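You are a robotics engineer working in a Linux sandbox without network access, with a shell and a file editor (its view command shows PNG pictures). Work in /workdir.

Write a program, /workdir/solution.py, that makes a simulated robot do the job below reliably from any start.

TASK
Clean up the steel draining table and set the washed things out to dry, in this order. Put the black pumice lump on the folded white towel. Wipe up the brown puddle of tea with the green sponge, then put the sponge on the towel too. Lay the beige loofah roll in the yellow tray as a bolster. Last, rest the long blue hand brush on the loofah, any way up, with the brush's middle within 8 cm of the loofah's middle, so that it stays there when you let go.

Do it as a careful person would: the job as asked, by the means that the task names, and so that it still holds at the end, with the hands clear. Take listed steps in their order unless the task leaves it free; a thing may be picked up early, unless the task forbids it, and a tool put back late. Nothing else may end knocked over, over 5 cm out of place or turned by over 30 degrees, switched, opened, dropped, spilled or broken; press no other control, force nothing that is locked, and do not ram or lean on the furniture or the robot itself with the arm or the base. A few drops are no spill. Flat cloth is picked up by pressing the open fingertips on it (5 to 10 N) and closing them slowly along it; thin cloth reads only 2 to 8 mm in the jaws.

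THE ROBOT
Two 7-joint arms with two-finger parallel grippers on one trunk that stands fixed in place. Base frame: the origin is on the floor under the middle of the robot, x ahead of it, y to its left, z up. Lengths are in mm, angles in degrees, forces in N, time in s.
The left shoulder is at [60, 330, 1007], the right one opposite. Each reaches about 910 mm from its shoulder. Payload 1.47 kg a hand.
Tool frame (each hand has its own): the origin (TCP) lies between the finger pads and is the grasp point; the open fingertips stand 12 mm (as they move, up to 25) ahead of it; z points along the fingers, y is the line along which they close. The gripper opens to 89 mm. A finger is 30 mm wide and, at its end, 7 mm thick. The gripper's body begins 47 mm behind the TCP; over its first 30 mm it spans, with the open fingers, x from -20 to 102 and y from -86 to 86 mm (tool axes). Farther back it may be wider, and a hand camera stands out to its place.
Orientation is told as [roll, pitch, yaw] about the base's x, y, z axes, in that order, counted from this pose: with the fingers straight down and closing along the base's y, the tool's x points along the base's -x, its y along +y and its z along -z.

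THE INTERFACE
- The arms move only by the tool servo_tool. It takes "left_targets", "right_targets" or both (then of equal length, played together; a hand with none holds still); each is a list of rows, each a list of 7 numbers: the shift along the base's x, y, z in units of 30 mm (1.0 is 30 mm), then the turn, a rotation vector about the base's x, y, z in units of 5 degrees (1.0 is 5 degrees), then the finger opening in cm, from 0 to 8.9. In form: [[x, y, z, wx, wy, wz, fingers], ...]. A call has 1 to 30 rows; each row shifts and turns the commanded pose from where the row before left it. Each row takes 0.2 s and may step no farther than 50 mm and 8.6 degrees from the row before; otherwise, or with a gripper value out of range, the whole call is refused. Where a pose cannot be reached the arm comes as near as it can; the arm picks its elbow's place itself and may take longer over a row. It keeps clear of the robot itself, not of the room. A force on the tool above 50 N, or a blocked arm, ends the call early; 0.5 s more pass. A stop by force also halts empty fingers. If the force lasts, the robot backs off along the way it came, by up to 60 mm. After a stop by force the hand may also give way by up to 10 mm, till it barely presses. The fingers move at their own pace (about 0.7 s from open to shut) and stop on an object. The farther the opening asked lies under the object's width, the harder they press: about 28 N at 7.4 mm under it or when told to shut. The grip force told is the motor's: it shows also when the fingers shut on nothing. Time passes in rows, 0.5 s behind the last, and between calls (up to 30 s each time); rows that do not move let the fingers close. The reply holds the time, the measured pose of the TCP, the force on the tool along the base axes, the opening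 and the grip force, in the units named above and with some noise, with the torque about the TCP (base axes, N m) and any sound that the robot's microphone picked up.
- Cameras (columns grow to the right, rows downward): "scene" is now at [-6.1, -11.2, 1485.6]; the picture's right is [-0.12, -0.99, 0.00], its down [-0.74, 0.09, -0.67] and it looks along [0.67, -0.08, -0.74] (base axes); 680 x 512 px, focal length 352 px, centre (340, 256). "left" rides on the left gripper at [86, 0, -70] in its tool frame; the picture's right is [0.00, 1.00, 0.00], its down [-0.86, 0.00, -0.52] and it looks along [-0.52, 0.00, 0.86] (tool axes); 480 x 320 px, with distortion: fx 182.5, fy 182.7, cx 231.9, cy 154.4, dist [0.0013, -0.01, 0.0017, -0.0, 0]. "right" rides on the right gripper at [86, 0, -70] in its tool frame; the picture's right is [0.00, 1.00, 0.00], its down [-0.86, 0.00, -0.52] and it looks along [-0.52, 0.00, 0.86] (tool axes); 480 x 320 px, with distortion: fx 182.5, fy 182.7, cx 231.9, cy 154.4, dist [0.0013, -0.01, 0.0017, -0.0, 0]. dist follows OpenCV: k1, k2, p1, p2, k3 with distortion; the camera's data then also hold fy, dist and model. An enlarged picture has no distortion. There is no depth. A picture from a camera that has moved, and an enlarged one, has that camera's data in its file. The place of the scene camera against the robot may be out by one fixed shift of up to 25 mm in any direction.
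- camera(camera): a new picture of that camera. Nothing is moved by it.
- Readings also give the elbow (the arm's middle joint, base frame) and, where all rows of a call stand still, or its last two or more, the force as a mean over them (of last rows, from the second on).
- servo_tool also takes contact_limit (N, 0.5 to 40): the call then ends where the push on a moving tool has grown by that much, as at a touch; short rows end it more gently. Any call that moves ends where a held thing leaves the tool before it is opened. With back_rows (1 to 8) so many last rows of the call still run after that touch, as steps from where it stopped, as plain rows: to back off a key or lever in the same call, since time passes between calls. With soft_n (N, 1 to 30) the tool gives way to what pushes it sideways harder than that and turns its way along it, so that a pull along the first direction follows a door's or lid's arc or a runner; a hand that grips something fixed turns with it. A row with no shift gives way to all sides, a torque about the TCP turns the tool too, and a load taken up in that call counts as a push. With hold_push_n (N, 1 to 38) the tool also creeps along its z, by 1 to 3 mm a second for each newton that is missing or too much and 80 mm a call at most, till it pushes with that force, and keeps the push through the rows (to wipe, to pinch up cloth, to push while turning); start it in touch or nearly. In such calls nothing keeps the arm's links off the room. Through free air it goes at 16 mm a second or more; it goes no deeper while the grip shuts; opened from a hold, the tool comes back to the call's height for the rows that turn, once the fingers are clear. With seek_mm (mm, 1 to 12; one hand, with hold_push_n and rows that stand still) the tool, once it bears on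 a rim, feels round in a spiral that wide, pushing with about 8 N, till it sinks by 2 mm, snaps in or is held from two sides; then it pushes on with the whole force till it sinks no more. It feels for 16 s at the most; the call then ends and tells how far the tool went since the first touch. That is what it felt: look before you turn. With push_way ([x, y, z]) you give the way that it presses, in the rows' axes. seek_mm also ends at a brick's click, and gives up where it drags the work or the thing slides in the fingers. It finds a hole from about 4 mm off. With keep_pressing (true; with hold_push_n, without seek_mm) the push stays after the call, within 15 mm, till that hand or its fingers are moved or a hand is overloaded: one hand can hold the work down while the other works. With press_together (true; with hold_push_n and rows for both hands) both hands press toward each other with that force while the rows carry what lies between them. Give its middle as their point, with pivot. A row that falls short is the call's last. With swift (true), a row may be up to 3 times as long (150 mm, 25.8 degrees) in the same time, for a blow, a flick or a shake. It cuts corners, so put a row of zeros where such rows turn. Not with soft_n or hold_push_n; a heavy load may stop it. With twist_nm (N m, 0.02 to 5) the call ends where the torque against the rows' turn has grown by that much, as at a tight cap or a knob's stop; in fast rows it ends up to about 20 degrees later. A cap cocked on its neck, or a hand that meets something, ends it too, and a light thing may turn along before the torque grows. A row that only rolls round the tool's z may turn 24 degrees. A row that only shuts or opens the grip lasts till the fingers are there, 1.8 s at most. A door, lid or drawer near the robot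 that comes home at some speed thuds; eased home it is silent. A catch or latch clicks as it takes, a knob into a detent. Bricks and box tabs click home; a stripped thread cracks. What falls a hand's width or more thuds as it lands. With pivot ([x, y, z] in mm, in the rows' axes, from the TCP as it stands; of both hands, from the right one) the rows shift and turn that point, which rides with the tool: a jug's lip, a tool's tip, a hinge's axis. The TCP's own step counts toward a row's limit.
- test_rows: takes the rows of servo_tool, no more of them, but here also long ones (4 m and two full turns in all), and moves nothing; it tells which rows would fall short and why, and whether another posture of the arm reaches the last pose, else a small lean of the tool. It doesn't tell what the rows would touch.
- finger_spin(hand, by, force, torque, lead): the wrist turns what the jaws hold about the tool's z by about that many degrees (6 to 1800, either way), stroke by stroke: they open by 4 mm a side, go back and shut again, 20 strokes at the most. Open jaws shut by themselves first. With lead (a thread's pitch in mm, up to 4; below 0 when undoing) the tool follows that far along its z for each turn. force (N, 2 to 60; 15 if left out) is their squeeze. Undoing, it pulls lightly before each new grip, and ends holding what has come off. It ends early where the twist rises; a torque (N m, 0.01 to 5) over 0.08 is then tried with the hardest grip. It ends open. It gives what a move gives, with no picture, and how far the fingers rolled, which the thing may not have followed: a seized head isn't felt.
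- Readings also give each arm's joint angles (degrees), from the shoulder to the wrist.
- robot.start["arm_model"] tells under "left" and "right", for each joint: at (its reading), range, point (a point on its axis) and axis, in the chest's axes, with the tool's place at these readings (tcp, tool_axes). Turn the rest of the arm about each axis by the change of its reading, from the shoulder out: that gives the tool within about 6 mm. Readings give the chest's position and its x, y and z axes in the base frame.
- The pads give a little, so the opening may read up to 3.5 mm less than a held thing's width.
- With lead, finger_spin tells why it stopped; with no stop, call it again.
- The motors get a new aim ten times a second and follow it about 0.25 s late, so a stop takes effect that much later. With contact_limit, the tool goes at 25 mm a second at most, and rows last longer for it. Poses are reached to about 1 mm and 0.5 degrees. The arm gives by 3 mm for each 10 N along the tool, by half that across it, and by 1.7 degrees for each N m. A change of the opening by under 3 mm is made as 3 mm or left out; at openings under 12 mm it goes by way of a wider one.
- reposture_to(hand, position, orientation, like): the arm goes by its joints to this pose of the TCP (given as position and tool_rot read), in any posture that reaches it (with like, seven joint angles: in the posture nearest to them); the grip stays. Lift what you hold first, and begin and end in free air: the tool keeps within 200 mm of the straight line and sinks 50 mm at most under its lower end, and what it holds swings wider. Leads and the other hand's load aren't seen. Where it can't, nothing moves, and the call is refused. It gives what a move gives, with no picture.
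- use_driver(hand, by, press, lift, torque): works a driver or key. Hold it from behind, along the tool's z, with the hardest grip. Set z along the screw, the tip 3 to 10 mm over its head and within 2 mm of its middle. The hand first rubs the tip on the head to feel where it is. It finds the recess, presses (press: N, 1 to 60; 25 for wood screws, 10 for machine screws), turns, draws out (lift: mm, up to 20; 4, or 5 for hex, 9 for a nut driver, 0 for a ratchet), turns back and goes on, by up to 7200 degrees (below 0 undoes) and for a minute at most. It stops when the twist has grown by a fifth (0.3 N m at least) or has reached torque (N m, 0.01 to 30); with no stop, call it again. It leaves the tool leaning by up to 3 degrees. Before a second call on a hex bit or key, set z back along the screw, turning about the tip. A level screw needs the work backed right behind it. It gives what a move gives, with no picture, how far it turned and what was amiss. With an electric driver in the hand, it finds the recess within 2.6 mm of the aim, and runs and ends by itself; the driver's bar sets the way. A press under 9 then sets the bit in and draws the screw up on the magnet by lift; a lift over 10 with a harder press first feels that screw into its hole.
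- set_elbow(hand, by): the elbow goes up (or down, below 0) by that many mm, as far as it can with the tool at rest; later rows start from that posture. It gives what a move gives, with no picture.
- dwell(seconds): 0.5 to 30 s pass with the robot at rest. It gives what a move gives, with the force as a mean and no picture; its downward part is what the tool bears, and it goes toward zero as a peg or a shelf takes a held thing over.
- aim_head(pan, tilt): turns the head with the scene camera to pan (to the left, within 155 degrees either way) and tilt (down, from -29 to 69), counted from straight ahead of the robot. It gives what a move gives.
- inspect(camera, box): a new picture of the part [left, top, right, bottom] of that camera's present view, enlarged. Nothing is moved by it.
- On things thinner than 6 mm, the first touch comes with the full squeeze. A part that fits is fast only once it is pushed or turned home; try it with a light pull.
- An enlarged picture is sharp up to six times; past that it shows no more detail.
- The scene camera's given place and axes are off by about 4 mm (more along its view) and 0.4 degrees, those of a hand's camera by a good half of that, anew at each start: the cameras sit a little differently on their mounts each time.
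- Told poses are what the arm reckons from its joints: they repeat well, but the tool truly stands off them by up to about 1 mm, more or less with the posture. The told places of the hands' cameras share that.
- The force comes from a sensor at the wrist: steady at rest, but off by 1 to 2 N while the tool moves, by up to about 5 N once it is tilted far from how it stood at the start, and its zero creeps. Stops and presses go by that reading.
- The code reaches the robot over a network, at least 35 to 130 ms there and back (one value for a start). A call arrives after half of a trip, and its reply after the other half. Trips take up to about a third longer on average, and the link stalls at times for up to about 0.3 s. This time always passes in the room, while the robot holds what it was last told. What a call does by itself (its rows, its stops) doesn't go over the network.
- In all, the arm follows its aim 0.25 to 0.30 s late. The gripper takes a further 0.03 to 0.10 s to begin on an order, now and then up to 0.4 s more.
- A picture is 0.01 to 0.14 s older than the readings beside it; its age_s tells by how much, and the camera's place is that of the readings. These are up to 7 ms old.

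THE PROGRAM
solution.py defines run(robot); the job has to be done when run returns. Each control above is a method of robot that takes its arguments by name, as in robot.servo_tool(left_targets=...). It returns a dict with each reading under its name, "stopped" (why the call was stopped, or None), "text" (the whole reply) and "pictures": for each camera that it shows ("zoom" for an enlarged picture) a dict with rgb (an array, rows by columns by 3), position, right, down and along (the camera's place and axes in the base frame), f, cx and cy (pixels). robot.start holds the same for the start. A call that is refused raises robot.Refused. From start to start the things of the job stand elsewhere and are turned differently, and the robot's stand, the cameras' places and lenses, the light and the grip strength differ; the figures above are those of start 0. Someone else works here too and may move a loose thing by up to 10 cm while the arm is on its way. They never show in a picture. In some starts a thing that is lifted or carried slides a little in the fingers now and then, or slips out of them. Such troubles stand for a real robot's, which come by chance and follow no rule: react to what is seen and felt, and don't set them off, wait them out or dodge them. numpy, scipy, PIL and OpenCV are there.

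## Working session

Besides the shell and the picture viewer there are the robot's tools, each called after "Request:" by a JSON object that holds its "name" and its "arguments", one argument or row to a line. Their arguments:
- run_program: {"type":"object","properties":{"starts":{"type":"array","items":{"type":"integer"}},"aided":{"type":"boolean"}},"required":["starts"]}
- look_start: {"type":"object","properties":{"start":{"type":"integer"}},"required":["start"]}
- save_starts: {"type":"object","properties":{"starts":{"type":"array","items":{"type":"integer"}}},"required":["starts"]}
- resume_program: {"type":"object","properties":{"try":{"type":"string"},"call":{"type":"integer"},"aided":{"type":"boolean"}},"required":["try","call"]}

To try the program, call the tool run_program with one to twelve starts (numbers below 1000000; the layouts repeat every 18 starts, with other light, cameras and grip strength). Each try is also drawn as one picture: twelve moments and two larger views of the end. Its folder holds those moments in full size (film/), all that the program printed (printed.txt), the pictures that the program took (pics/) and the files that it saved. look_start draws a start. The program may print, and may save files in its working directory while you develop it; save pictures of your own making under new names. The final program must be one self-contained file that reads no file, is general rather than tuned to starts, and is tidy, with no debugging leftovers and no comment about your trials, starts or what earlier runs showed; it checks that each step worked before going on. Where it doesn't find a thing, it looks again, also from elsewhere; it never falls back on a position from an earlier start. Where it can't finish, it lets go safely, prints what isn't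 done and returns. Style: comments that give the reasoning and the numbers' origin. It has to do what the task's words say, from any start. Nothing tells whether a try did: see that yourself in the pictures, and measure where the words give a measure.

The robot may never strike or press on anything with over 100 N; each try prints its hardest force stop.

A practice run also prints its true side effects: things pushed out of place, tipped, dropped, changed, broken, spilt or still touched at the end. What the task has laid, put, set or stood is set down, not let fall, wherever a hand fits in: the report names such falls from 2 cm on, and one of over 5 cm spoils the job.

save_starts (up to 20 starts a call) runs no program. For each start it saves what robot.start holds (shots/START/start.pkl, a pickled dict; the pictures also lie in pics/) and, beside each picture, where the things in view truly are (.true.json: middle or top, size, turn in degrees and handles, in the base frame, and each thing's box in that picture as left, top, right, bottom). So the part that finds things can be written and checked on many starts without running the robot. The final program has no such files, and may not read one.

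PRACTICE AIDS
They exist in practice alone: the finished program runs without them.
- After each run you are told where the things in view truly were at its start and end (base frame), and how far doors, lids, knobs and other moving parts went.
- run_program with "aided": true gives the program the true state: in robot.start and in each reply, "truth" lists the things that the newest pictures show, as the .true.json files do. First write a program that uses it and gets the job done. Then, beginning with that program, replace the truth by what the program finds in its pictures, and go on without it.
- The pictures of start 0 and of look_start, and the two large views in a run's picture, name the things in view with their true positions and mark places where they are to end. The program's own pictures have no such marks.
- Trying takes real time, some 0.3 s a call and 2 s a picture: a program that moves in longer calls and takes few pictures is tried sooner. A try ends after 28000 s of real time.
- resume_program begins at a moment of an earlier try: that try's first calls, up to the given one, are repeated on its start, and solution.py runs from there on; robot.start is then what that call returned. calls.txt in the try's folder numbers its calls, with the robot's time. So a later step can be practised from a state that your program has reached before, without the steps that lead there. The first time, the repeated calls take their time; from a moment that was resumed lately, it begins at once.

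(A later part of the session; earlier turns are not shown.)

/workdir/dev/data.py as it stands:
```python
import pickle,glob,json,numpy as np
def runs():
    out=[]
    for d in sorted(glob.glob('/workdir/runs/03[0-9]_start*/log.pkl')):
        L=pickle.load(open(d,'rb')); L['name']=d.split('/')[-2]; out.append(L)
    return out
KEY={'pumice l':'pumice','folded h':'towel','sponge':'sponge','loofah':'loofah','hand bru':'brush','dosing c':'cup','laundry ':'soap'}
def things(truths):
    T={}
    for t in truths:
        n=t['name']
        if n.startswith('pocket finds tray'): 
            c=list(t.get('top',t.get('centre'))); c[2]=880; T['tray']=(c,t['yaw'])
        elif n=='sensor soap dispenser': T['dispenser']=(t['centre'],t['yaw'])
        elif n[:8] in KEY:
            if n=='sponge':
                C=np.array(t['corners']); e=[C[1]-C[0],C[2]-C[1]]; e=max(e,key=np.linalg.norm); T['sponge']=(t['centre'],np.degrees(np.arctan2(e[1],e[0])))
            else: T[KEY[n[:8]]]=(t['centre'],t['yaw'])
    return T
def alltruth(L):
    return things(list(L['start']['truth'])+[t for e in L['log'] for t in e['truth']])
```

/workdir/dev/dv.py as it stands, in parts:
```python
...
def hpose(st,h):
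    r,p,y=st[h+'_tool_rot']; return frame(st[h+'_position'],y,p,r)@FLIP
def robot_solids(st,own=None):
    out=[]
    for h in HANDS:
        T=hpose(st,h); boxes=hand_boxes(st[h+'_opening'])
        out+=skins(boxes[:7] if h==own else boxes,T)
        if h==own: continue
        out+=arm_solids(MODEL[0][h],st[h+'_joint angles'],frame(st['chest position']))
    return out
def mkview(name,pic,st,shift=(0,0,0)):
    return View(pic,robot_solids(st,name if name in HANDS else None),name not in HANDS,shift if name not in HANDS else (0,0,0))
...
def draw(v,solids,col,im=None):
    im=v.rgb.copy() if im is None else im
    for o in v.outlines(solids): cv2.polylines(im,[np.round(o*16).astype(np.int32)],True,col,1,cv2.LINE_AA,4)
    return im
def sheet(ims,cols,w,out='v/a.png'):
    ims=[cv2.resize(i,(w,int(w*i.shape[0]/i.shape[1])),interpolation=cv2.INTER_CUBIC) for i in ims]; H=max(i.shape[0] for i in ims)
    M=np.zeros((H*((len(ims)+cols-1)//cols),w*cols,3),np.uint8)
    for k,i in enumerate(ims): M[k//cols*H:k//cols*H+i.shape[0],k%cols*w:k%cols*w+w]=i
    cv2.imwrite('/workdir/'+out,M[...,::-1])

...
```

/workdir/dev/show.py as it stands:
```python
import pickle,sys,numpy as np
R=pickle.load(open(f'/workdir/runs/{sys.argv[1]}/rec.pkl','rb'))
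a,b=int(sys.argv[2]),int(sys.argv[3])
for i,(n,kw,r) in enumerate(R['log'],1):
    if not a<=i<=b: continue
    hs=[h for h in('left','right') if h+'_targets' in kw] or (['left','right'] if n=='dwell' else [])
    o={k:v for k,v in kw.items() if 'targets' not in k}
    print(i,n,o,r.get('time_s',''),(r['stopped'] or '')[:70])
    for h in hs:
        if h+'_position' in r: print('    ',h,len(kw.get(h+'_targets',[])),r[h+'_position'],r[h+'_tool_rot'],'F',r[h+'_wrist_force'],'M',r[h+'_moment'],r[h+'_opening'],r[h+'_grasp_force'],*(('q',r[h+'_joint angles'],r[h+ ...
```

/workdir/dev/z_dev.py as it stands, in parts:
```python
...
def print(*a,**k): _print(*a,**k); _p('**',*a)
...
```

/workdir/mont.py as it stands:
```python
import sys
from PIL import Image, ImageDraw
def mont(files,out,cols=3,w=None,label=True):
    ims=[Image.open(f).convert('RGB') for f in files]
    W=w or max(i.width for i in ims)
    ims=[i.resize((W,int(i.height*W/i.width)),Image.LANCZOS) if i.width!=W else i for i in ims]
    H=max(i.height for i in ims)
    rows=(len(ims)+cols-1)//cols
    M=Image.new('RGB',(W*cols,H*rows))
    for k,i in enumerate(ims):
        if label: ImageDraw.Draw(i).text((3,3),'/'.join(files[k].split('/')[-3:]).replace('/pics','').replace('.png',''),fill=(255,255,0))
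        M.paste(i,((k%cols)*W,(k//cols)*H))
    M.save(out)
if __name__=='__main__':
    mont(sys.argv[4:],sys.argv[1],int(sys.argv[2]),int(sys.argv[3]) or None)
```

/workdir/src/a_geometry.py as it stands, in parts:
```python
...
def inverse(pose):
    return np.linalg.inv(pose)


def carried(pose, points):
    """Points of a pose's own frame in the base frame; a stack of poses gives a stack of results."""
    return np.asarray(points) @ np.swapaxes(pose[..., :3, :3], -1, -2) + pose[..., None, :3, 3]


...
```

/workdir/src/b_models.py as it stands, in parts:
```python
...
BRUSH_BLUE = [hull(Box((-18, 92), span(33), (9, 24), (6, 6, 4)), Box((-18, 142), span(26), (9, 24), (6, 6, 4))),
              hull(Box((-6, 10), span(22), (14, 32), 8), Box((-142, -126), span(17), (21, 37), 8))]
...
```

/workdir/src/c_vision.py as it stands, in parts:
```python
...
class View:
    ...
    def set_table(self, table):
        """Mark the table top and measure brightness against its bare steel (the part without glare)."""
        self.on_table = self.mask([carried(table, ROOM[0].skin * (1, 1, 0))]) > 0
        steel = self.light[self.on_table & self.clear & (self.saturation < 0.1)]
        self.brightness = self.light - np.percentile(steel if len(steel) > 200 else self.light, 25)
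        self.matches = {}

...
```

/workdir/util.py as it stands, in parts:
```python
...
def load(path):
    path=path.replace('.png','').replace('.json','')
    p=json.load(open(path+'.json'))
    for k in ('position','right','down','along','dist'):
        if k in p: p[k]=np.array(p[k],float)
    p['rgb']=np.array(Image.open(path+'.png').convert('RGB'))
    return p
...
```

View /workdir/v/a.png

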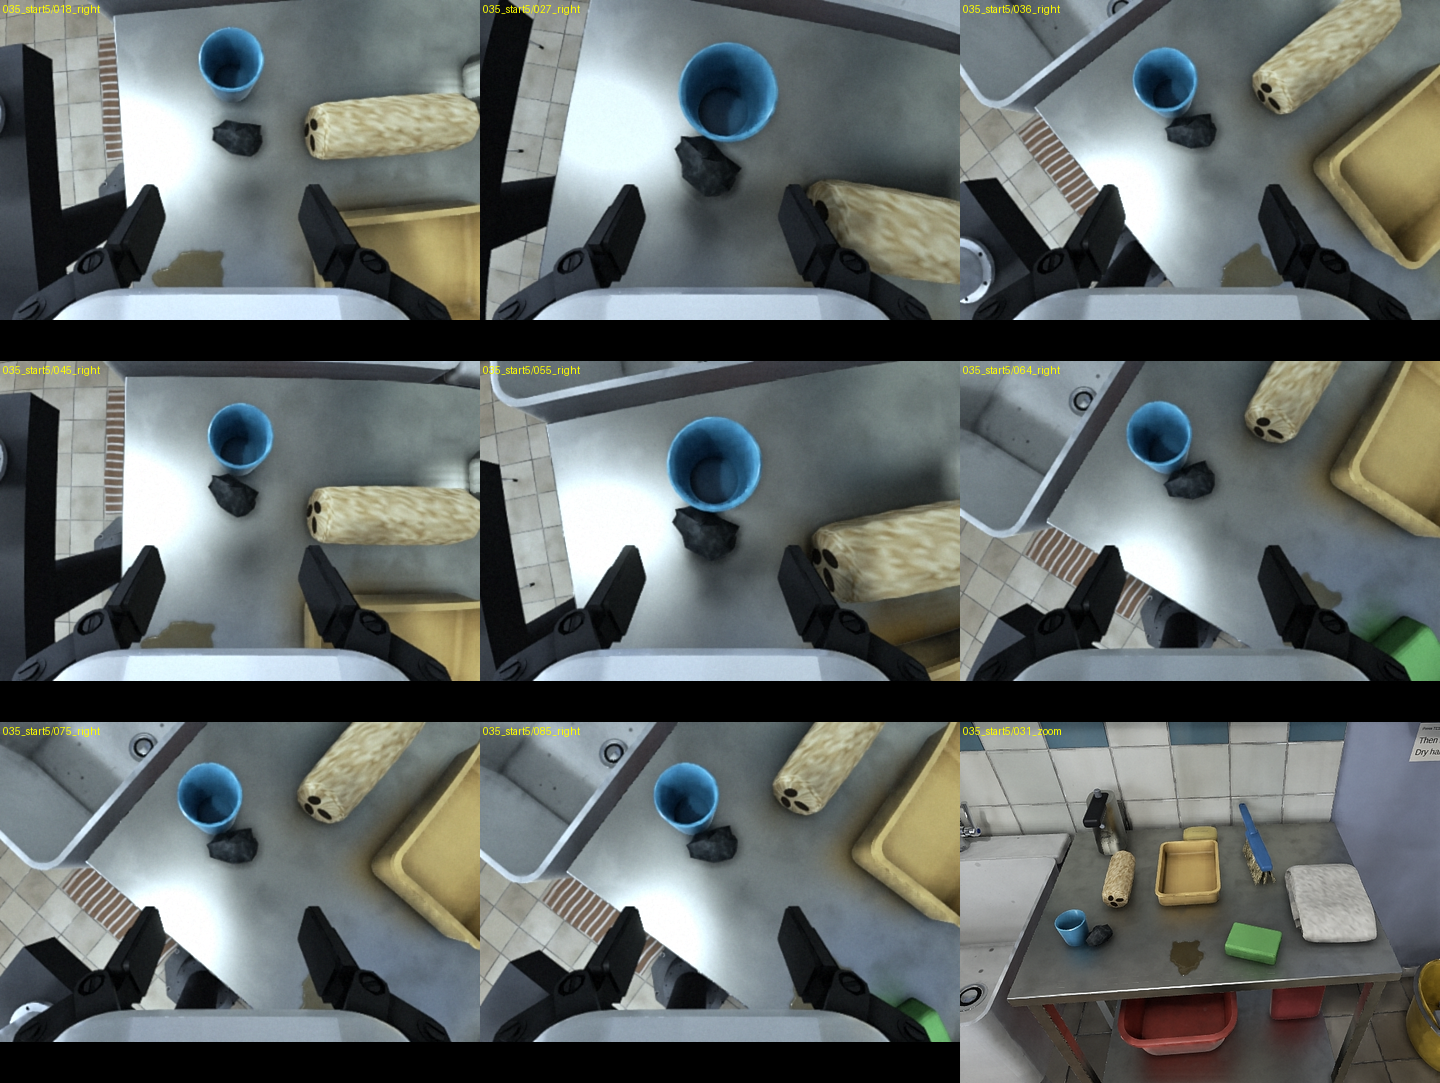

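```bash
cd /workdir && ls runs/035_start5/film; python3 dev/show.py 035_start5 174 190 q | cut -c1-260; ls runs/035_start5/pics | grep png | tail -22 | tr '\n' ' '
```

```text
00_0s.png
01_20s.png
02_43s.png
03_74s.png
04_104s.png
05_129s.png
06_164s.png
07_198s.png
08_250s.png
09_314s.png
10_371s.png
11_456s.png
174 servo_tool {} 325.0 
     right 8 [801.4, -104.4, 969.6] [-0.6, 41.8, -171.9] F [-0.3, 0.4, -3.3] M [-0.03, -0.14, -0.05] 36.1 28.1 q [6.3, 38.5, 14.2, 80.8, -33.5, 22.5, 32.6] [280.0, -293.1, 1204.1]
175 servo_tool {} 327.5 
     right 7 [751.6, -57.9, 986.7] [-38.5, 40.8, 157.4] F [-0.4, 0.6, -2.7] M [-0.05, -0.09, -0.08] 36.1 27.6 q [0.5, 31.8, 20.8, 99.9, -23.8, -2.8, 45.2] [255.9, -310.2, 1230.1]
176 servo_tool {} 329.4 
     right 7 [694.2, -3.5, 1007.9] [-70.8, 21.0, 138.3] F [-0.2, 1.1, -3.1] M [-0.01, -0.11, -0.14] 36.1 27.3 q [-12.2, 36.5, 39.2, 112.2, -22.4, -29.4, 59.9] [268.7, -341.0, 1217.9]
177 set_elbow {'hand': 'right', 'by': 120} 330.5 
178 servo_tool {} 332.6 
     right 7 [646.3, 42.1, 1035.9] [-90.5, 0.8, 137.9] F [-0.7, 1.2, -2.5] M [-0.01, -0.04, -0.19] 36.1 28.0 q [-5.5, 42.9, 36.0, 112.6, -29.6, -53.3, 82.4] [293.0, -321.2, 1193.1]
179 set_elbow {'hand': 'right', 'by': 120} 333.5 
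180 servo_tool {} 334.3 
     right 1 [645.6, 43.0, 1031.5] [-90.6, 0.3, 137.8] F [-0.6, 1.2, -2.6] M [-0.01, -0.04, -0.18] 36.1 28.0 q [-1.0, 41.9, 30.2, 112.0, -29.7, -55.2, 86.4] [290.0, -307.9, 1194.9]
181 servo_tool {} 335.9 
     left 5 [398.4, 376.0, 1078.9] [22.4, 0.6, -159.4] F [0.1, -0.1, 0.4] M [0.04, 0.01, -0.01] 68.8 0.0 q [6.6, -31.8, -22.2, 129.0, 10.9, 77.5, 5.6] [-50.0, 363.0, 1282.0]
182 servo_tool {} 337.4 
     left 5 [470.8, 282.3, 1056.3] [50.7, 0.5, -158.6] F [-0.3, -0.1, 0.3] M [0.05, -0.03, 0.04] 68.8 0.0 q [18.8, -24.4, -30.9, 135.9, 43.3, 61.9, -9.8] [-7.0, 381.1, 1291.7]
183 servo_tool {} 339.0 
     left 5 [543.8, 189.4, 1035.0] [79.0, 0.1, -158.0] F [-0.4, 0.2, 0.2] M [0.03, -0.02, 0.04] 68.8 0.0 q [31.7, -2.8, -39.9, 134.1, 89.5, 71.2, -40.8] [100.0, 345.0, 1302.0]
184 servo_tool {} 340.3 
     left 3 [572.8, 153.0, 1025.0] [90.1, 0.1, -158.1] F [-0.6, 0.7, 0.4] M [0.07, 0.0, 0.03] 68.8 0.0 q [31.2, 10.1, -38.0, 131.0, 105.9, 84.5, -49.0] [156.0, 309.9, 1288.0]
185 inspect {'camera': 'scene', 'box': [93, 160, 509, 373]}  
186 servo_tool {} 342.2 
     left 5 [586.6, 119.0, 1031.7] [90.3, 0.5, -158.3] F [-0.6, 1.1, 0.3] M [0.05, 0.0, 0.01] 68.8 0.0 q [33.4, 11.5, -35.2, 128.1, 109.8, 81.2, -48.4] [161.0, 300.0, 1286.0]
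187 servo_tool {'contact_limit': 6} 344.9 stopped in row 11 (left hand): the force on the tool changed by as muc
     left 13 [601.1, 84.1, 1031.0] [89.9, 0.7, -158.3] F [-0.6, 0.7, 0.7] M [0.11, 0.02, 0.05] 68.8 0.2 q [38.3, 14.4, -35.7, 124.8, 113.9, 78.5, -47.7] [168.3, 282.9, 1280.0]
188 servo_tool {} 347.5 
     left 10 [567.0, 168.4, 1031.0] [89.9, 0.7, -158.2] F [-0.5, 0.7, 0.8] M [0.12, 0.02, 0.03] 68.8 0.0 q [31.6, 8.6, -40.6, 131.7, 103.4, 85.3, -48.8] [149.0, 316.0, 1291.0]
189 inspect {'camera': 'scene', 'box': [93, 160, 509, 373]}  
190 servo_tool {} 350.1 
     left 6 [495.9, 256.1, 1052.3] [61.7, 0.9, -158.7] F [-0.4, 0.3, 0.5] M [0.03, -0.02, 0.02] 68.8 0.1 q [25.2, -19.5, -36.7, 136.3, 58.7, 61.4, -21.4] [20.8, 383.1, 1297.1]
185_left.png 192_zoom.png 193_left.png 200_zoom.png 201_right.png 218_zoom.png 222_zoom.png 234_zoom.png 239_zoom.png 250_zoom.png 255_zoom.png 266_zoom.png 279_zoom.png 280_left.png 282_zoom.png 283_left.png 288_left.png 291_left.png 292_zoom.png 294_zoom.png 295_left.png 298_zoom.png 
```

```bash
cd /workdir && R=runs/035_start5/pics; python3 mont.py v/a.png 2 760 $R/218_zoom.png $R/222_zoom.png $R/266_zoom.png runs/035_start5/film/10_371s.png; python3 mont.py v/b.png 3 480 $R/280_left.png $R/283_left.png $R/288_left.png $R/291_left.png $R/295_left.png $R/298_zoom.png
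```

```text
(no output)
```

View /workdir/v/a.png

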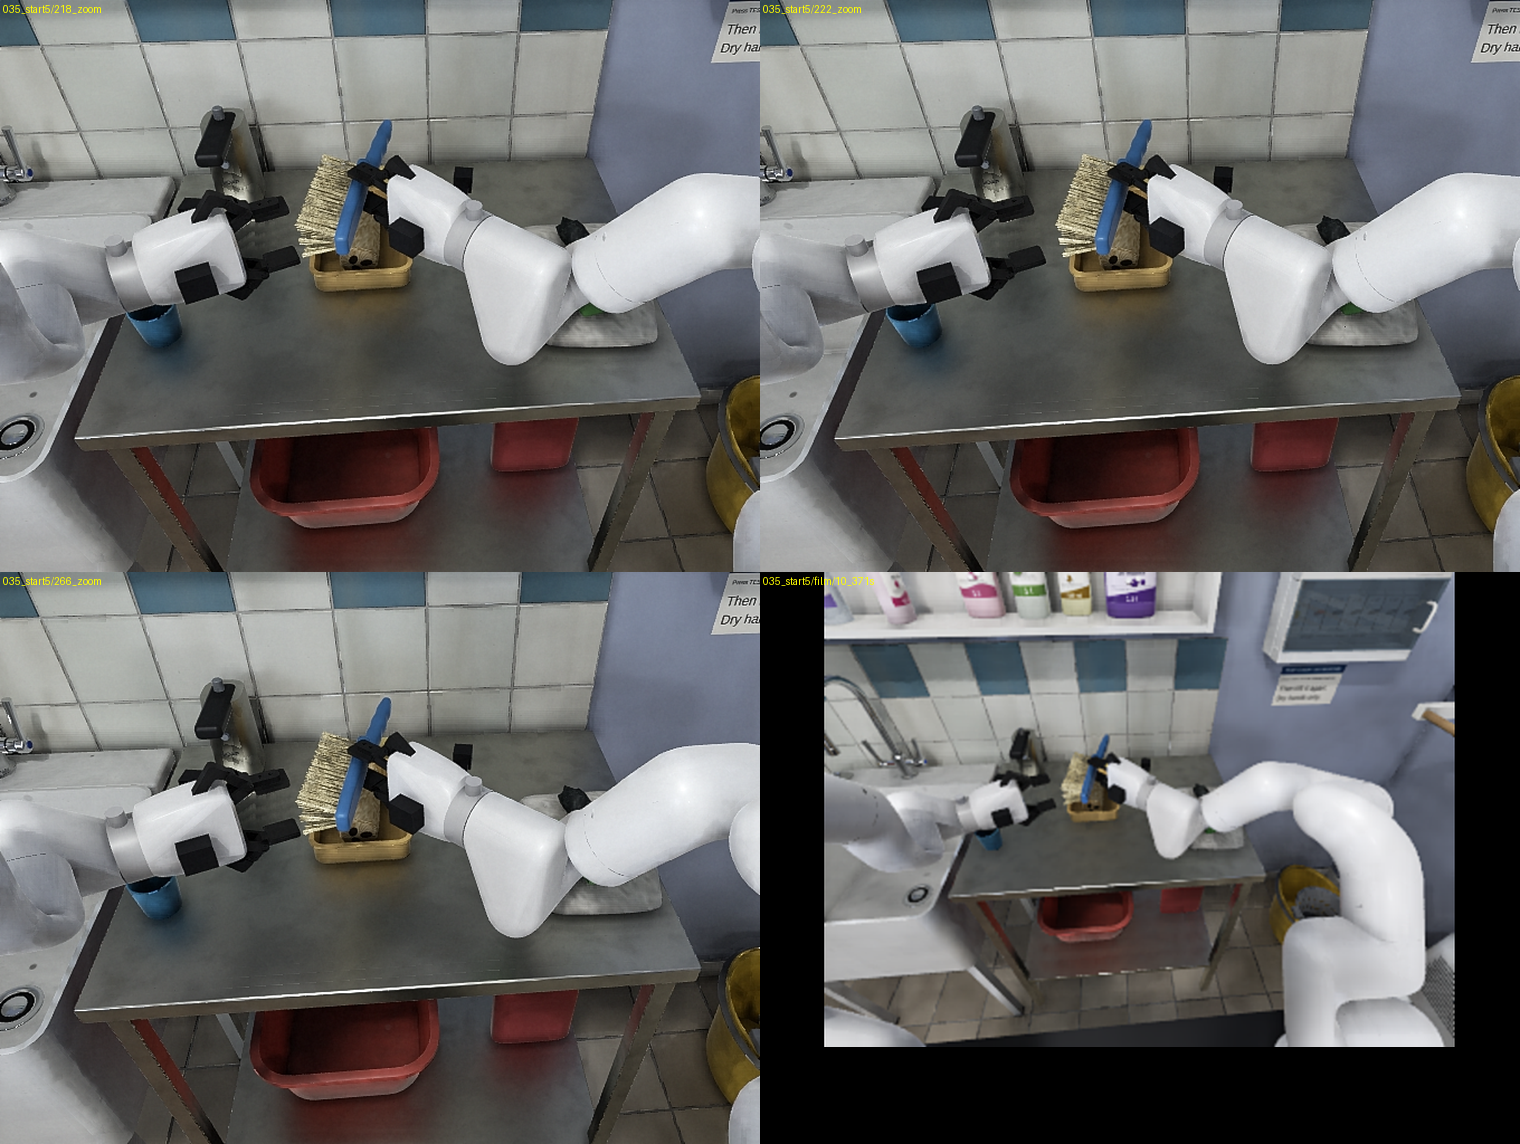

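View /workdir/v/b.png

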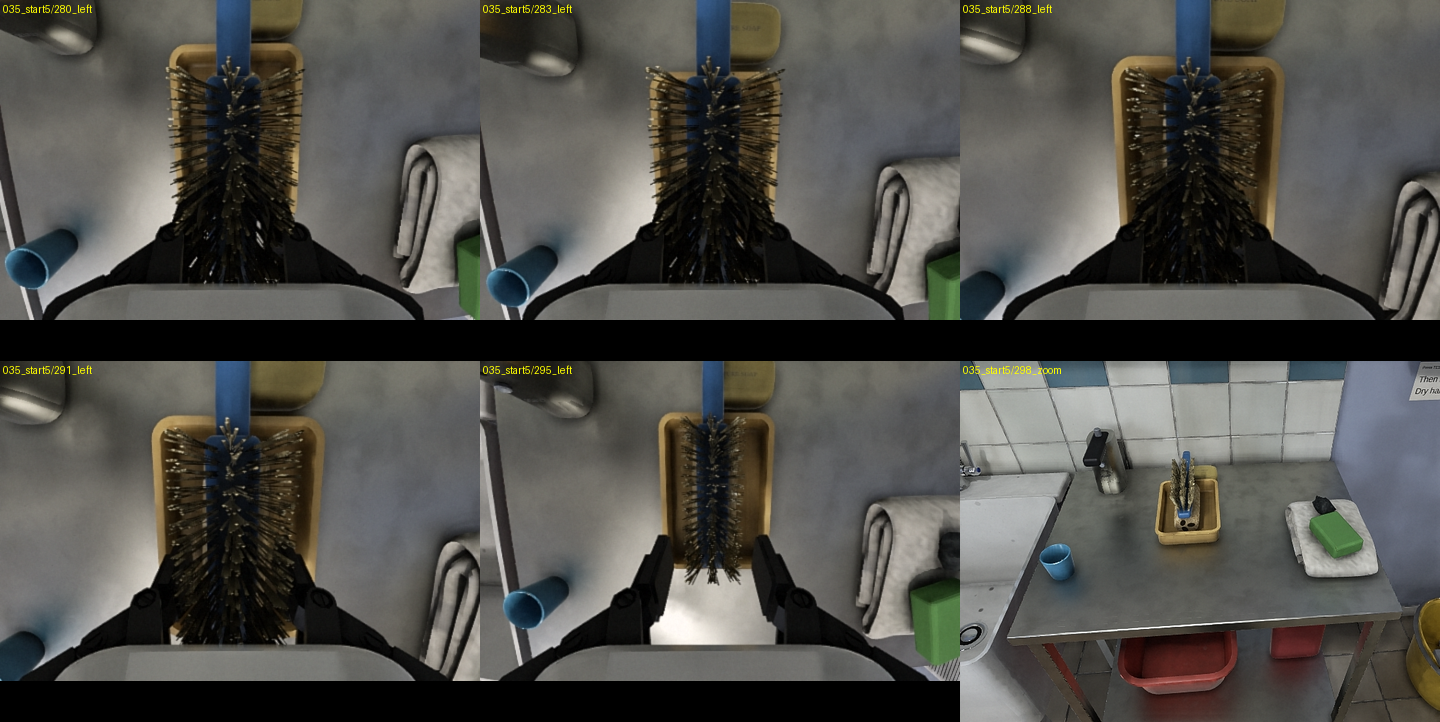

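```bash
cd /workdir && cat dev/dv.py; cat dev/ed.py; cat dev/p1.py; cat dev/lay.py; python3 - <<'E'
import json,glob
t=json.load(open('/workdir/shots/5/pics/000_scene.true.json')) if glob.glob('/workdir/shots/5/pics/000_scene.true.json') else None
print(glob.glob('/workdir/shots/5/*'), glob.glob('/workdir/shots/5/*/*'))
print(json.dumps(t)[:2500])
E
```

```text
import sys; sys.path.insert(0,'/workdir'); sys.path.insert(0,'/workdir/dev')
import glob
exec(''.join(open(f).read() for f in sorted(glob.glob('/workdir/src/[a-f]_*.py'))))
import data
def hpose(st,h):
    r,p,y=st[h+'_tool_rot']; return frame(st[h+'_position'],y,p,r)@FLIP
def robot_solids(st,own=None):
    out=[]
    for h in HANDS:
        T=hpose(st,h); boxes=hand_boxes(st[h+'_opening'])
        out+=skins(boxes[:7] if h==own else boxes,T)
        if h==own: continue
        out+=arm_solids(MODEL[0][h],st[h+'_joint angles'],frame(st['chest position']))
    return out
def mkview(name,pic,st,shift=(0,0,0)):
    return View(pic,robot_solids(st,name if name in HANDS else None),name not in HANDS,shift if name not in HANDS else (0,0,0))
def true_table(T):
    c=T['sponge'][0]; yaw=-45 if c[1]<-250 else 0
    return frame((c[0],c[1],860),yaw)@frame((190,90,0))
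def draw(v,solids,col,im=None):
    im=v.rgb.copy() if im is None else im
    for o in v.outlines(solids): cv2.polylines(im,[np.round(o*16).astype(np.int32)],True,col,1,cv2.LINE_AA,4)
    return im
def sheet(ims,cols,w,out='v/a.png'):
    ims=[cv2.resize(i,(w,int(w*i.shape[0]/i.shape[1])),interpolation=cv2.INTER_CUBIC) for i in ims]; H=max(i.shape[0] for i in ims)
    M=np.zeros((H*((len(ims)+cols-1)//cols),w*cols,3),np.uint8)
    for k,i in enumerate(ims): M[k//cols*H:k//cols*H+i.shape[0],k%cols*w:k%cols*w+w]=i
    cv2.imwrite('/workdir/'+out,M[...,::-1])

MODEL=[data.runs()[0]['start']['arm_model']]

def true_shift(v,T):
    pairs=[]
    for n in ('sponge','cup','tray','loofah'):
        if n in T:
            r=Fitter(n,[v],{}).refine(frame(T[n][0],T[n][1]),step=16); pairs.append((r.pose[:3,3],np.array(T[n][0])))
    return camera_shift(v.position,pairs)
def crop(v,c,mm,sol=None,px=240):
    uv=v.project(c); r=mm/v.scale(np.array(c)); k=px/2/r
    M=np.array([[k,0,px/2-k*uv[0]],[0,k,px/2-k*uv[1]]]); im=cv2.warpAffine(v.rgb,M,(px,px),flags=cv2.INTER_CUBIC)
    if sol is not None:
        for o in v.outlines(sol): cv2.polylines(im,[np.round(((o-uv)*k+px/2)*16).astype(np.int32)],True,(255,0,0),1,cv2.LINE_AA,4)
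    return im
np.set_printoptions(suppress=True,linewidth=200)
def sub(f,*pairs):
    f='/workdir/'+f; s=open(f).read()
    for a,b in pairs:
        assert s.count(a)==1,(f,a,s.count(a))
        s=s.replace(a,b)
    open(f,'w').write(s)
exec(open('/workdir/dev/dv.py').read())
import lay,time
def mkworld(T):
    W=true_table(T); w=World(W)
    T=dict(T)
    if 'soap' not in T: T['soap']=(carried(W,[(190,20,18)])[0],bearing(W[:3,0])-90)
    if 'dispenser' not in T: T['dispenser']=(carried(W,[(160,260,78)])[0],bearing(W[:3,0])-90)
    for n,(c,y) in T.items():
        w.poses[n]=frame((c[0],c[1],860),y+(90 if n=='dispenser' else 0))@SHAPES[n].stances[0]
    g=np.array([(x,y,0) for x in range(-42,43,2) for y in range(-33,34,2) if (x/42)**2+(y/33)**2<1])
    w.wet=carried(W,g+(-197,48,0))
    return w
def gdesc(h,P):
    T=P@h.grip.tool; s,t=reach_of(h.hand,T)
    return '%s[x%.0f w%.0f lean%.0f st%.0f tw%.0f]'%(h.hand[0].upper(),h.grip.tool[0,3],h.grip.width,np.degrees(np.arccos(-T[2,2])),s,t)
def go(w,name,goals,via=None):
    for leg in range(3):
        t=time.time(); P=Planner(w,name); G=goals(); r=P.route(G,via=via)
        if r.cost==NEVER: print('   ',name,'NO ROUTE'); return
        fin=any(r.goal is g for g in G)
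        print('   ',name,'%.1f'%r.cost,gdesc(r.first,w.poses[name]),'take%.1f/%d'%P.taking(r.first),
          '' if r.meeting is None else 'MEET %s yaw%.0f %s %s'%(r.meeting[:3,3].round(),bearing(r.meeting[:3,0]),gdesc(r.first,r.meeting),gdesc(r.last,r.meeting)),
          gdesc(r.last,r.goal.pose),'leave%.1f'%P.leaving(r.last,r.goal),r.goal.pose[:3,3].round(),'gc%.1f'%r.goal.cost,'' if fin else 'RELAY','%.1fs'%(time.time()-t))
        if via is not None:
            t=time.time(); L=P.strokes(r.first,w.wet); print('      lanes',[(local(w.table,l[0][:3,3])[:2].round().tolist(),local(w.table,l[-1][:3,3])[:2].round().tolist()) for l in L],'%.1fs'%(time.time()-t)); w.wet=w.wet[:0]; via=None
        w.poses[name]=r.goal.pose
        if fin: return
if __name__=='__main__':
  print({n:len(grips(n)) for n in ('pumice','sponge','loofah','brush')},len(hand_balls(89)))
  for k,T in lay.layouts().items():
    if sys.argv[1:] and str(k) not in sys.argv[1:]: continue
    print(k); w=mkworld(T)
    go(w,'pumice',lambda:on_towel(w,'pumice'))
    go(w,'sponge',lambda:on_towel(w,'sponge'),via=np.array([frame(w.wet.mean(0)+16*UP,y) for y in range(0,360,30)]))
    go(w,'loofah',lambda:in_tray(w))
    go(w,'brush',lambda:on_loofah(w.poses['loofah']))
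import sys; sys.path.insert(0,'/workdir/dev')
import data, json, glob, pickle, numpy as np
def layouts():
    out={}
    for k in range(18):
        T={}
        for f in sorted(glob.glob(f'/workdir/shots/{k}/pics/*.true.json')):
            T.update(data.things(json.load(open(f))['things']))
        out[k]=T
    for L in data.runs():
        k=int(L['name'].split('start')[1])%18
        out[k]={**out[k],**data.alltruth(L)}
    return out
if __name__=='__main__':
    for k,T in layouts().items():
        print(k,' '.join('%s(%d,%d,%d)'%(n[:3],*T[n][0][:2],T[n][1]) if n in T else n[:3]+'(--)' for n in ('pumice','towel','sponge','loofah','tray','brush','cup','soap','dispenser')))
['/workdir/shots/5/start.pkl', '/workdir/shots/5/pics'] ['/workdir/shots/5/pics/000_scene.png', '/workdir/shots/5/pics/000_left.json', '/workdir/shots/5/pics/000_left.png', '/workdir/shots/5/pics/000_scene.json', '/workdir/shots/5/pics/000_scene.true.json', '/workdir/shots/5/pics/000_right.true.json', '/workdir/shots/5/pics/000_right.png', '/workdir/shots/5/pics/000_left.true.json', '/workdir/shots/5/pics/000_right.json']
{"time_s": 0.0, "things": [{"name": "pumice lump", "centre": [560.0, 232.0, 874.0], "size": [40.0, 40.0, 28.0], "yaw": -18.0, "tilt": 0, "foot_top_z": [860.0, 888.0], "box": [213, 281, 233, 302]}, {"name": "folded hand towel", "centre": [611.0, -250.0, 887.0], "size": [238.0, 176.0, 55.0], "yaw": 180.0, "tilt": 0, "foot_top_z": [850.0, 923.0], "box": [376, 233, 454, 301]}, {"name": "sponge", "centre": [500.0, -70.0, 876.0], "corners": [[514.0, -129.0, 874.0], [548.0, -34.0, 878.0], [486.0, -12.0, 878.0], [452.0, -106.0, 878.0]], "top_z": 892.0, "box": [322, 284, 372, 321]}, {"name": "loofah", "centre": [711.0, 230.0, 891.0], "size": [151.0, 61.0, 61.0], "yaw": 180.0, "tilt": 0, "foot_top_z":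 [860.0, 921.0], "box": [219, 222, 245, 271]}, {"name": "pocket finds tray inside", "top": [736.0, 67.0, 864.0], "size": [176.0, 116.0], "yaw": 1.0}, {"name": "hand brush", "centre": [831.0, -101.0, 899.0], "size": [284.0, 36.0, 78.0], "yaw": -172.0, "tilt": 0, "foot_top_z": [860.0, 938.0], "handles": [[915.0, -89.0, 923.0]], "box": [335, 180, 352, 222]}, {"name": "dosing cup", "centre": [557.0, 300.0, 888.0], "size": [60.0, 57.0, 55.0], "yaw": 180.0, "tilt": 0, "foot_top_z": [860.0, 915.0], "box": [184, 273, 206, 305]}]}
```

```bash
cd /workdir && cat > dev/rp.py <<'E'
# replay helpers: rebuild the views of a recorded look
exec(open('/workdir/dev/dv.py').read())
import pickle, os
from PIL import Image
class Run:
    def __init__(s,name):
        s.dir='/workdir/runs/'+name; s.R=pickle.load(open(s.dir+'/rec.pkl','rb')); s.looks=s.R['looks']; s.log=s.R['log']
        files=sorted(f for f in os.listdir(s.dir+'/pics') if f.endswith('.png') and not f.startswith('000_'))
        files.sort(key=lambda f:int(f.split('_')[0]))
        s.pics={}; k=0; st=s.R['start']
        for i,(n,kw,r) in enumerate(s.log,1):
            if 'left_position' in r: st=r
            if n in('camera','inspect'):
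                (c,p),=r['pictures'].items(); s.pics[i]=(files[k],kw['camera'],p,st,r.get('truth')); k+=1
    def view(s,call,shift=(0,0,0),table=None):
        f,cam,p,st,_=s.pics[call]; p=dict(p); p['rgb']=np.array(Image.open(s.dir+'/pics/'+f).convert('RGB'))
        v=mkview(cam,p,st,shift); v.cam=cam; v.st=st
        if table is not None: v.set_table(table)
        return v
    def look(s,call):
        L=next(l for l in s.looks if l['call']<call<=l['call']+l.get('n',1))
        return L,[s.view(c,L['shift'],L['table']) for c in range(L['call']+1,L['call']+1+L['n'])]
E
cat > dev/t8.py <<'E'
exec(open('/workdir/dev/rp.py').read())
r=Run('035_start5'); ims=[]
for c in (185,230):
    L,(v,)=r.look(c); st=v.st
    hand,g=L['hold']; P0=hpose(st,hand)@inverse(g[0]); P=L['after']['brush']
    print(P0.round(2),P.round(2),L['truth']['brush'],[t for t in r.pics[c][4] if 'brush' in t['name']])
    im=draw(v,[carried(P0,p) for p in BRUSH_BLUE],(0,255,0)); im=draw(v,[carried(P,p) for p in BRUSH_BLUE],(255,0,0),im)
    im=draw(v,robot_solids(st),(255,255,0),im)
    ims.append(im)
sheet(ims,1,1300)
E
python3 dev/t8.py
```

```text
[[  -1.      0.01   -0.    680.03]
 [   0.      0.     -1.     62.45]
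 [  -0.01   -1.     -0.   1032.16]
 [   0.      0.      0.      1.  ]] [[  -1.      0.01   -0.    680.03]
 [   0.      0.     -1.     62.45]
 [  -0.01   -1.     -0.   1032.16]
 [   0.      0.      0.      1.  ]] ([677.0, 65.0, 1033.0], 172.0, 90) [{'name': 'hand brush', 'centre': [677.0, 65.0, 1033.0], 'size': [284.0, 36.0, 78.0], 'yaw': 172.0, 'tilt': 90, 'foot_top_z': [1013.0, 1053.0], 'handles': [[757.0, 29.0, 1034.0]]}]
[[  -1.     -0.     -0.    679.27]
 [  -0.      0.     -1.     62.57]
 [   0.     -1.     -0.   1024.26]
 [   0.      0.      0.      1.  ]] [[  -0.99   -0.     -0.15  687.04]
 [   0.15    0.     -0.99   69.71]
 [   0.     -1.     -0.   1024.25]
 [   0.      0.      0.      1.  ]] ([676.0, 66.0, 1025.0], 172.0, 90) [{'name': 'hand brush', 'centre': [676.0, 66.0, 1025.0], 'size': [284.0, 36.0, 78.0], 'yaw': 172.0, 'tilt': 90, 'foot_top_z': [1007.0, 1043.0], 'handles': [[756.0, 30.0, 1025.0]]}]
```

View /workdir/v/a.png

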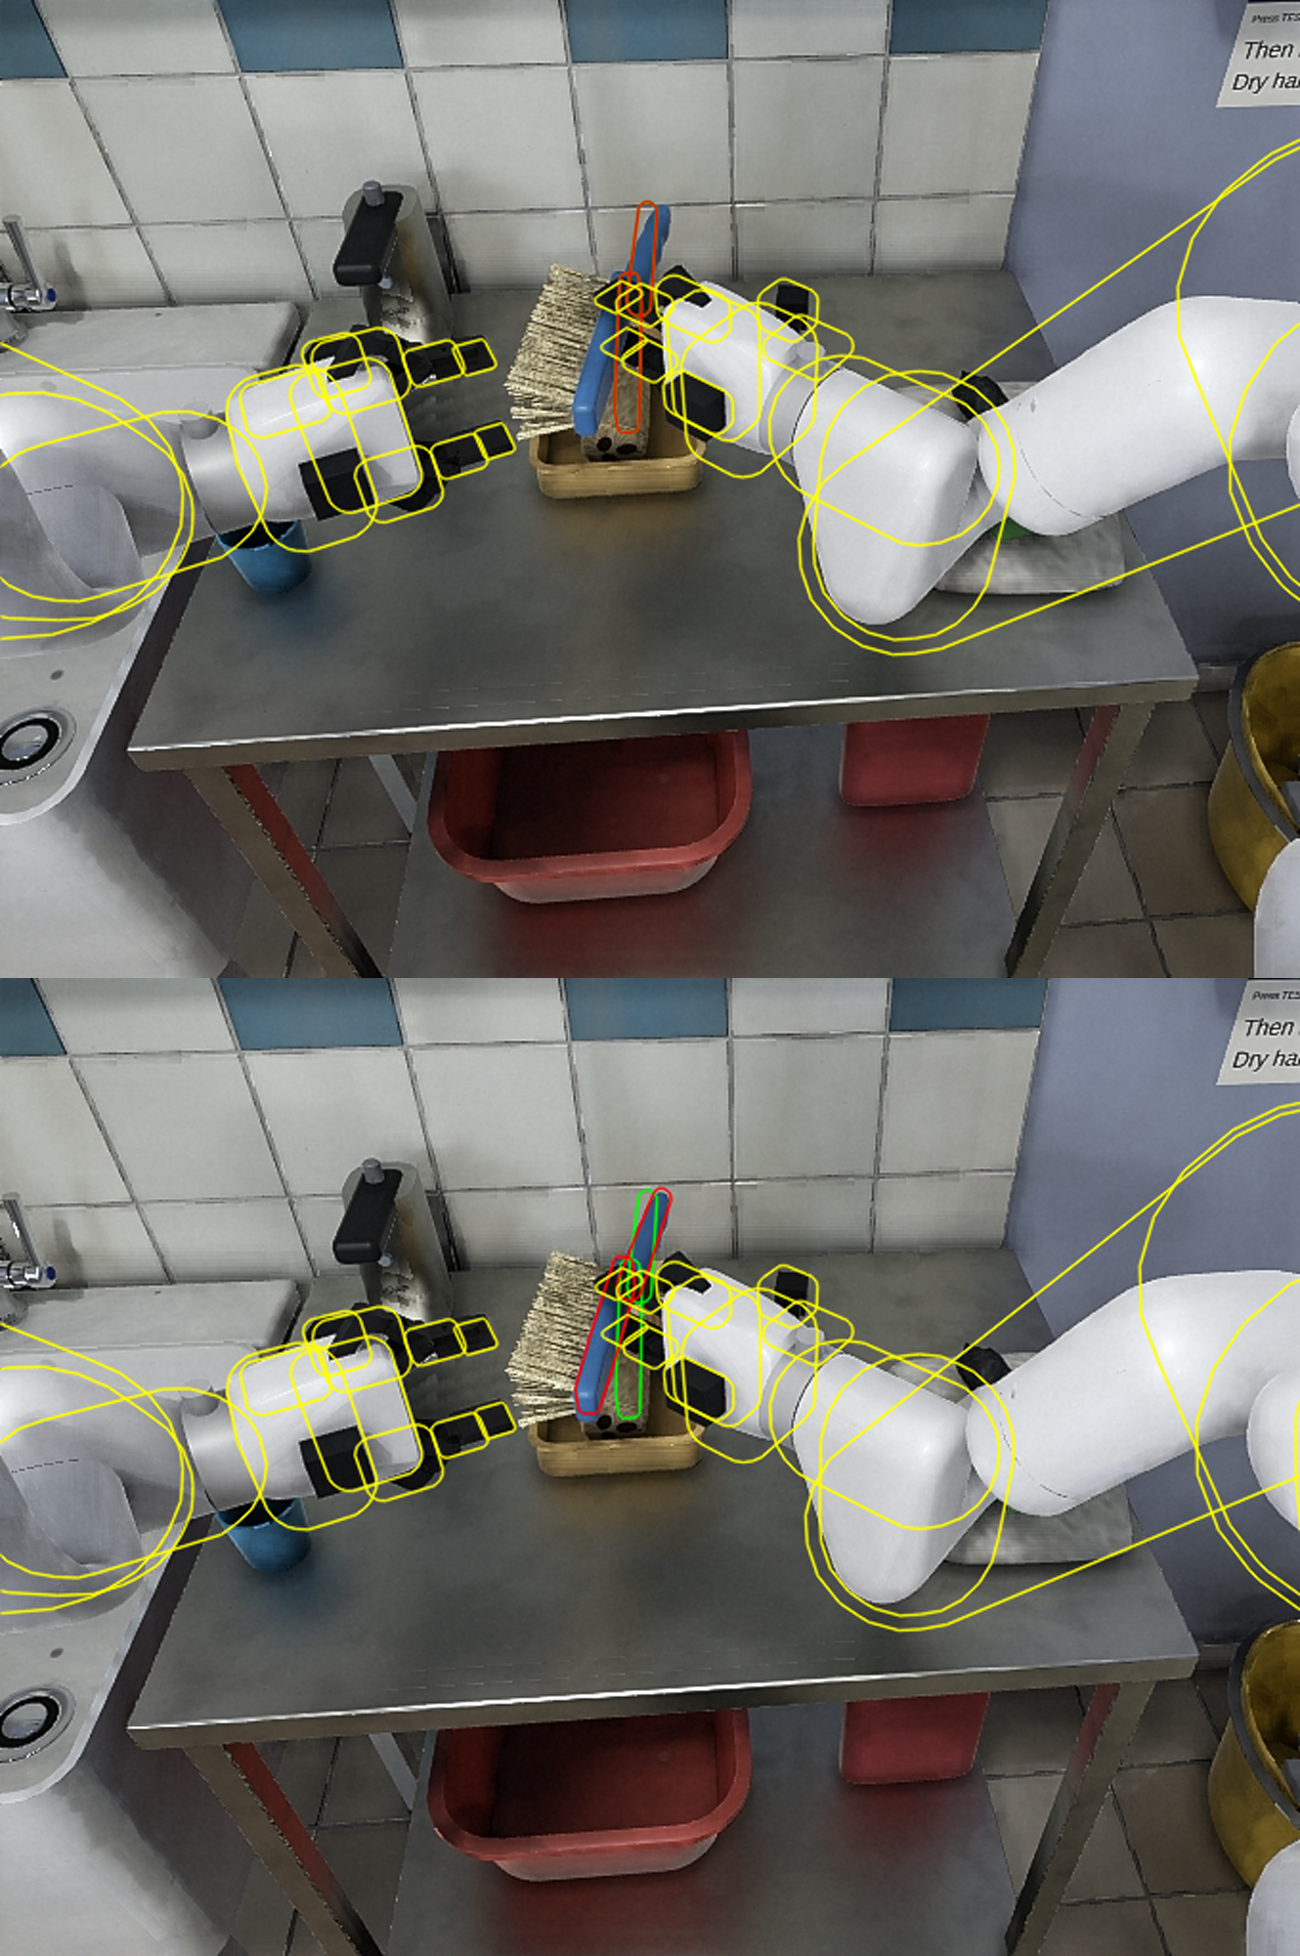

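```bash
cd /workdir && python3 dev/lay.py; python3 dev/p1.py 2>&1 | grep -E "^[0-9]|pumice" | cut -c1-170; ls dev
```

```text
0 pum(646,326,147) tow(666,-302,-88) spo(500,-120,70) loo(719,180,180) tra(735,31,-20) bru(830,-120,180) cup(565,250,180) soa(--) dis(--)
1 pum(438,420,-67) tow(570,-200,180) spo(500,-20,70) loo(638,357,65) tra(689,123,-96) bru(852,-144,-116) cup(516,350,180) soa(--) dis(811,330,-90)
2 pum(560,173,102) tow(741,-306,-21) spo(500,-120,70) loo(685,183,175) tra(713,18,-5) bru(788,-129,1) cup(563,250,180) soa(--) dis(--)
3 pum(479,217,-128) tow(789,-249,-109) spo(500,-70,70) loo(683,186,-1) tra(663,52,5) bru(824,-70,180) cup(559,300,180) soa(--) dis(--)
4 pum(558,207,62) tow(643,-240,7) spo(550,-70,70) loo(720,241,81) tra(747,50,-4) bru(804,-82,8) cup(599,300,180) soa(--) dis(--)
5 pum(560,232,-18) tow(611,-250,180) spo(500,-70,70) loo(711,230,180) tra(736,67,1) bru(831,-101,-172) cup(557,300,180) soa(887,40,-90) dis(852,280,-90)
6 pum(593,107,120) tow(687,-247,-172) spo(500,-70,70) loo(681,296,72) tra(712,80,-90) bru(754,-92,6) cup(568,300,180) soa(898,40,-90) dis(863,280,-90)
7 pum(500,266,157) tow(571,-208,-2) spo(550,-20,70) loo(690,381,93) tra(729,151,40) bru(854,-20,180) cup(589,350,180) soa(919,90,-90) dis(884,330,-90)
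8 pum(554,175,89) tow(612,-250,180) spo(500,-70,70) loo(654,328,79) tra(678,52,-12) bru(778,-113,179) cup(558,300,180) soa(888,40,-90) dis(853,280,-90)
9 pum(547,166,-37) tow(643,-270,-164) spo(500,-70,70) loo(699,258,-73) tra(709,50,180) bru(814,-70,180) cup(549,300,180) soa(879,40,-90) dis(844,280,-90)
10 pum(569,-54,132) tow(243,-549,-130) spo(340,-368,25) loo(713,-245,11) tra(538,-354,-141) bru(497,-713,90) cup(640,-145,135) soa(689,-562,-135) dis(834,-367,-135)
11 pum(479,115,56) tow(645,-307,166) spo(500,-120,70) loo(646,272,85) tra(667,55,-167) bru(820,-120,180) cup(555,250,180) soa(885,-10,-90) dis(849,230,-90)
12 pum(444,264,44) tow(677,-280,-89) spo(500,-120,70) loo(655,255,74) tra(706,22,-10) bru(806,-120,180) cup(541,250,180) soa(871,-10,-90) dis(836,230,-90)
13 pum(444,289,-61) tow(570,-250,180) spo(500,-70,70) loo(664,321,77) tra(660,80,-90) bru(781,-70,180) cup(516,300,180) soa(846,40,-90) dis(811,280,-90)
14 pum(470,243,-74) tow(714,-242,1) spo(500,-70,70) loo(711,230,180) tra(701,80,-90) bru(777,-93,-9) cup(557,300,180) soa(--) dis(--)
15 pum(462,276,-136) tow(716,-231,177) spo(500,-70,70) loo(696,230,180) tra(705,112,179) bru(807,-70,180) cup(542,300,180) soa(--) dis(--)
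16 pum(516,121,-173) tow(702,-298,-180) spo(550,-120,70) loo(762,180,180) tra(721,12,-178) bru(873,-120,180) cup(608,250,180) soa(--) dis(--)
17 pum(544,224,-15) tow(584,-192,-9) spo(500,-20,70) loo(674,338,118) tra(678,130,-90) bru(799,-20,180) cup(534,350,180) soa(--) dis(--)
{'pumice': 108, 'sponge': 24, 'loofah': 344, 'brush': 194} 181
0
    pumice 11.5 L[x0 w52 lean0 st525 tw87] take0.0/76  L[x0 w52 lean0 st435 tw-6] leave0.0 [510. 130. 875.] gc0.2 RELAY 1.3s
    pumice 0.2 R[x-3 w42 lean12 st528 tw-17] take0.0/76  R[x-3 w42 lean12 st506 tw2] leave0.0 [ 668. -350.  929.] gc0.0  0.9s
1
    pumice 2.5 L[x5 w46 lean22 st327 tw88] take0.0/80  L[x5 w46 lean22 st552 tw-1] leave0.0 [ 522. -200.  929.] gc0.0  0.4s
2
    pumice 3.3 R[x-4 w50 lean22 st552 tw19] take0.7/68  R[x-4 w50 lean22 st489 tw1] leave0.0 [ 696. -289.  929.] gc0.0  0.7s
3
    pumice 0.8 R[x5 w42 lean22 st528 tw-1] take0.0/76  R[x5 w42 lean22 st563 tw-3] leave0.0 [ 773. -294.  929.] gc0.0  0.8s
4
    pumice 0.9 R[x-5 w42 lean22 st574 tw17] take0.0/76  R[x-5 w42 lean22 st490 tw7] leave0.0 [ 691. -234.  929.] gc0.0  0.7s
5
    pumice 6.3 R[x-1 w54 lean32 st557 tw18] take0.3/88  R[x-1 w54 lean32 st416 tw-3] leave0.0 [ 659. -250.  929.] gc0.0  0.6s
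6
    pumice 3.3 R[x4 w50 lean22 st579 tw-65] take0.0/84  R[x4 w50 lean22 st439 tw3] leave0.0 [ 639. -254.  929.] gc0.0  0.9s
7
    pumice 2.3 L[x3 w42 lean12 st336 tw-16] take0.0/76  L[x3 w42 lean12 st602 tw4] leave0.0 [ 523. -206.  929.] gc0.0  0.7s
8
    pumice 2.0 R[x-3 w42 lean12 st603 tw46] take0.1/76  R[x-3 w42 lean12 st415 tw6] leave0.0 [ 564. -250.  929.] gc0.0  0.8s
9
    pumice 2.2 R[x-5 w46 lean22 st589 tw-68] take0.0/80  R[x-5 w46 lean22 st485 tw-2] leave0.0 [ 689. -257.  929.] gc0.0  0.8s
10
    pumice 1.4 R[x-3 w46 lean15 st559 tw-55] take0.1/80  R[x-3 w46 lean15 st350 tw4] leave0.0 [ 212. -586.  929.] gc0.0  1.0s
11
    pumice 0.1 R[x0 w42 lean0 st550 tw9] take0.0/76  R[x0 w42 lean0 st497 tw-4] leave0.0 [ 598. -295.  929.] gc0.0  1.0s
12
    pumice 0.6 R[x-5 w42 lean22 st548 tw-15] take0.0/76  R[x-5 w42 lean22 st470 tw-0] leave0.0 [ 678. -328.  929.] gc0.0  0.7s
13
    pumice 5.8 R[x1 w54 lean22 st573 tw-22] take0.0/88  R[x1 w54 lean22 st419 tw2] leave0.0 [ 618. -250.  929.] gc0.0  0.5s
14
    pumice 1.3 R[x5 w42 lean22 st582 tw57] take0.0/76  R[x5 w42 lean22 st466 tw8] leave0.0 [ 666. -243.  929.] gc0.0  0.5s
15
    pumice 0.8 R[x5 w42 lean22 st568 tw-14] take0.0/76  R[x5 w42 lean22 st469 tw6] leave0.0 [ 668. -228.  929.] gc0.0  0.5s
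16
    pumice 0.2 R[x3 w42 lean12 st536 tw-40] take0.0/76  R[x3 w42 lean12 st493 tw-3] leave0.0 [ 654. -298.  929.] gc0.0  0.9s
17
    pumice 1.0 L[x-5 w42 lean22 st338 tw-3] take0.0/76  L[x-5 w42 lean22 st551 tw2] leave0.0 [ 537. -184.  929.] gc0.0  0.6s
c1.py
c2.py
data.py
dv.py
e1.py
e10.py
e11.py
e12.py
e13.py
e14.py
e15.py
e16.py
e17.py
e18.py
e2.py
e3.py
e4.py
e5.py
e6.py
e7.py
e8.py
e9.py
ed.py
eh.py
lay.py
lib0.py
p1.py
rp.py
show.py
t1.py
t2.py
t3.py
t4.py
t5.py
t6.py
t7.py
t8.py
z_dev.py
```

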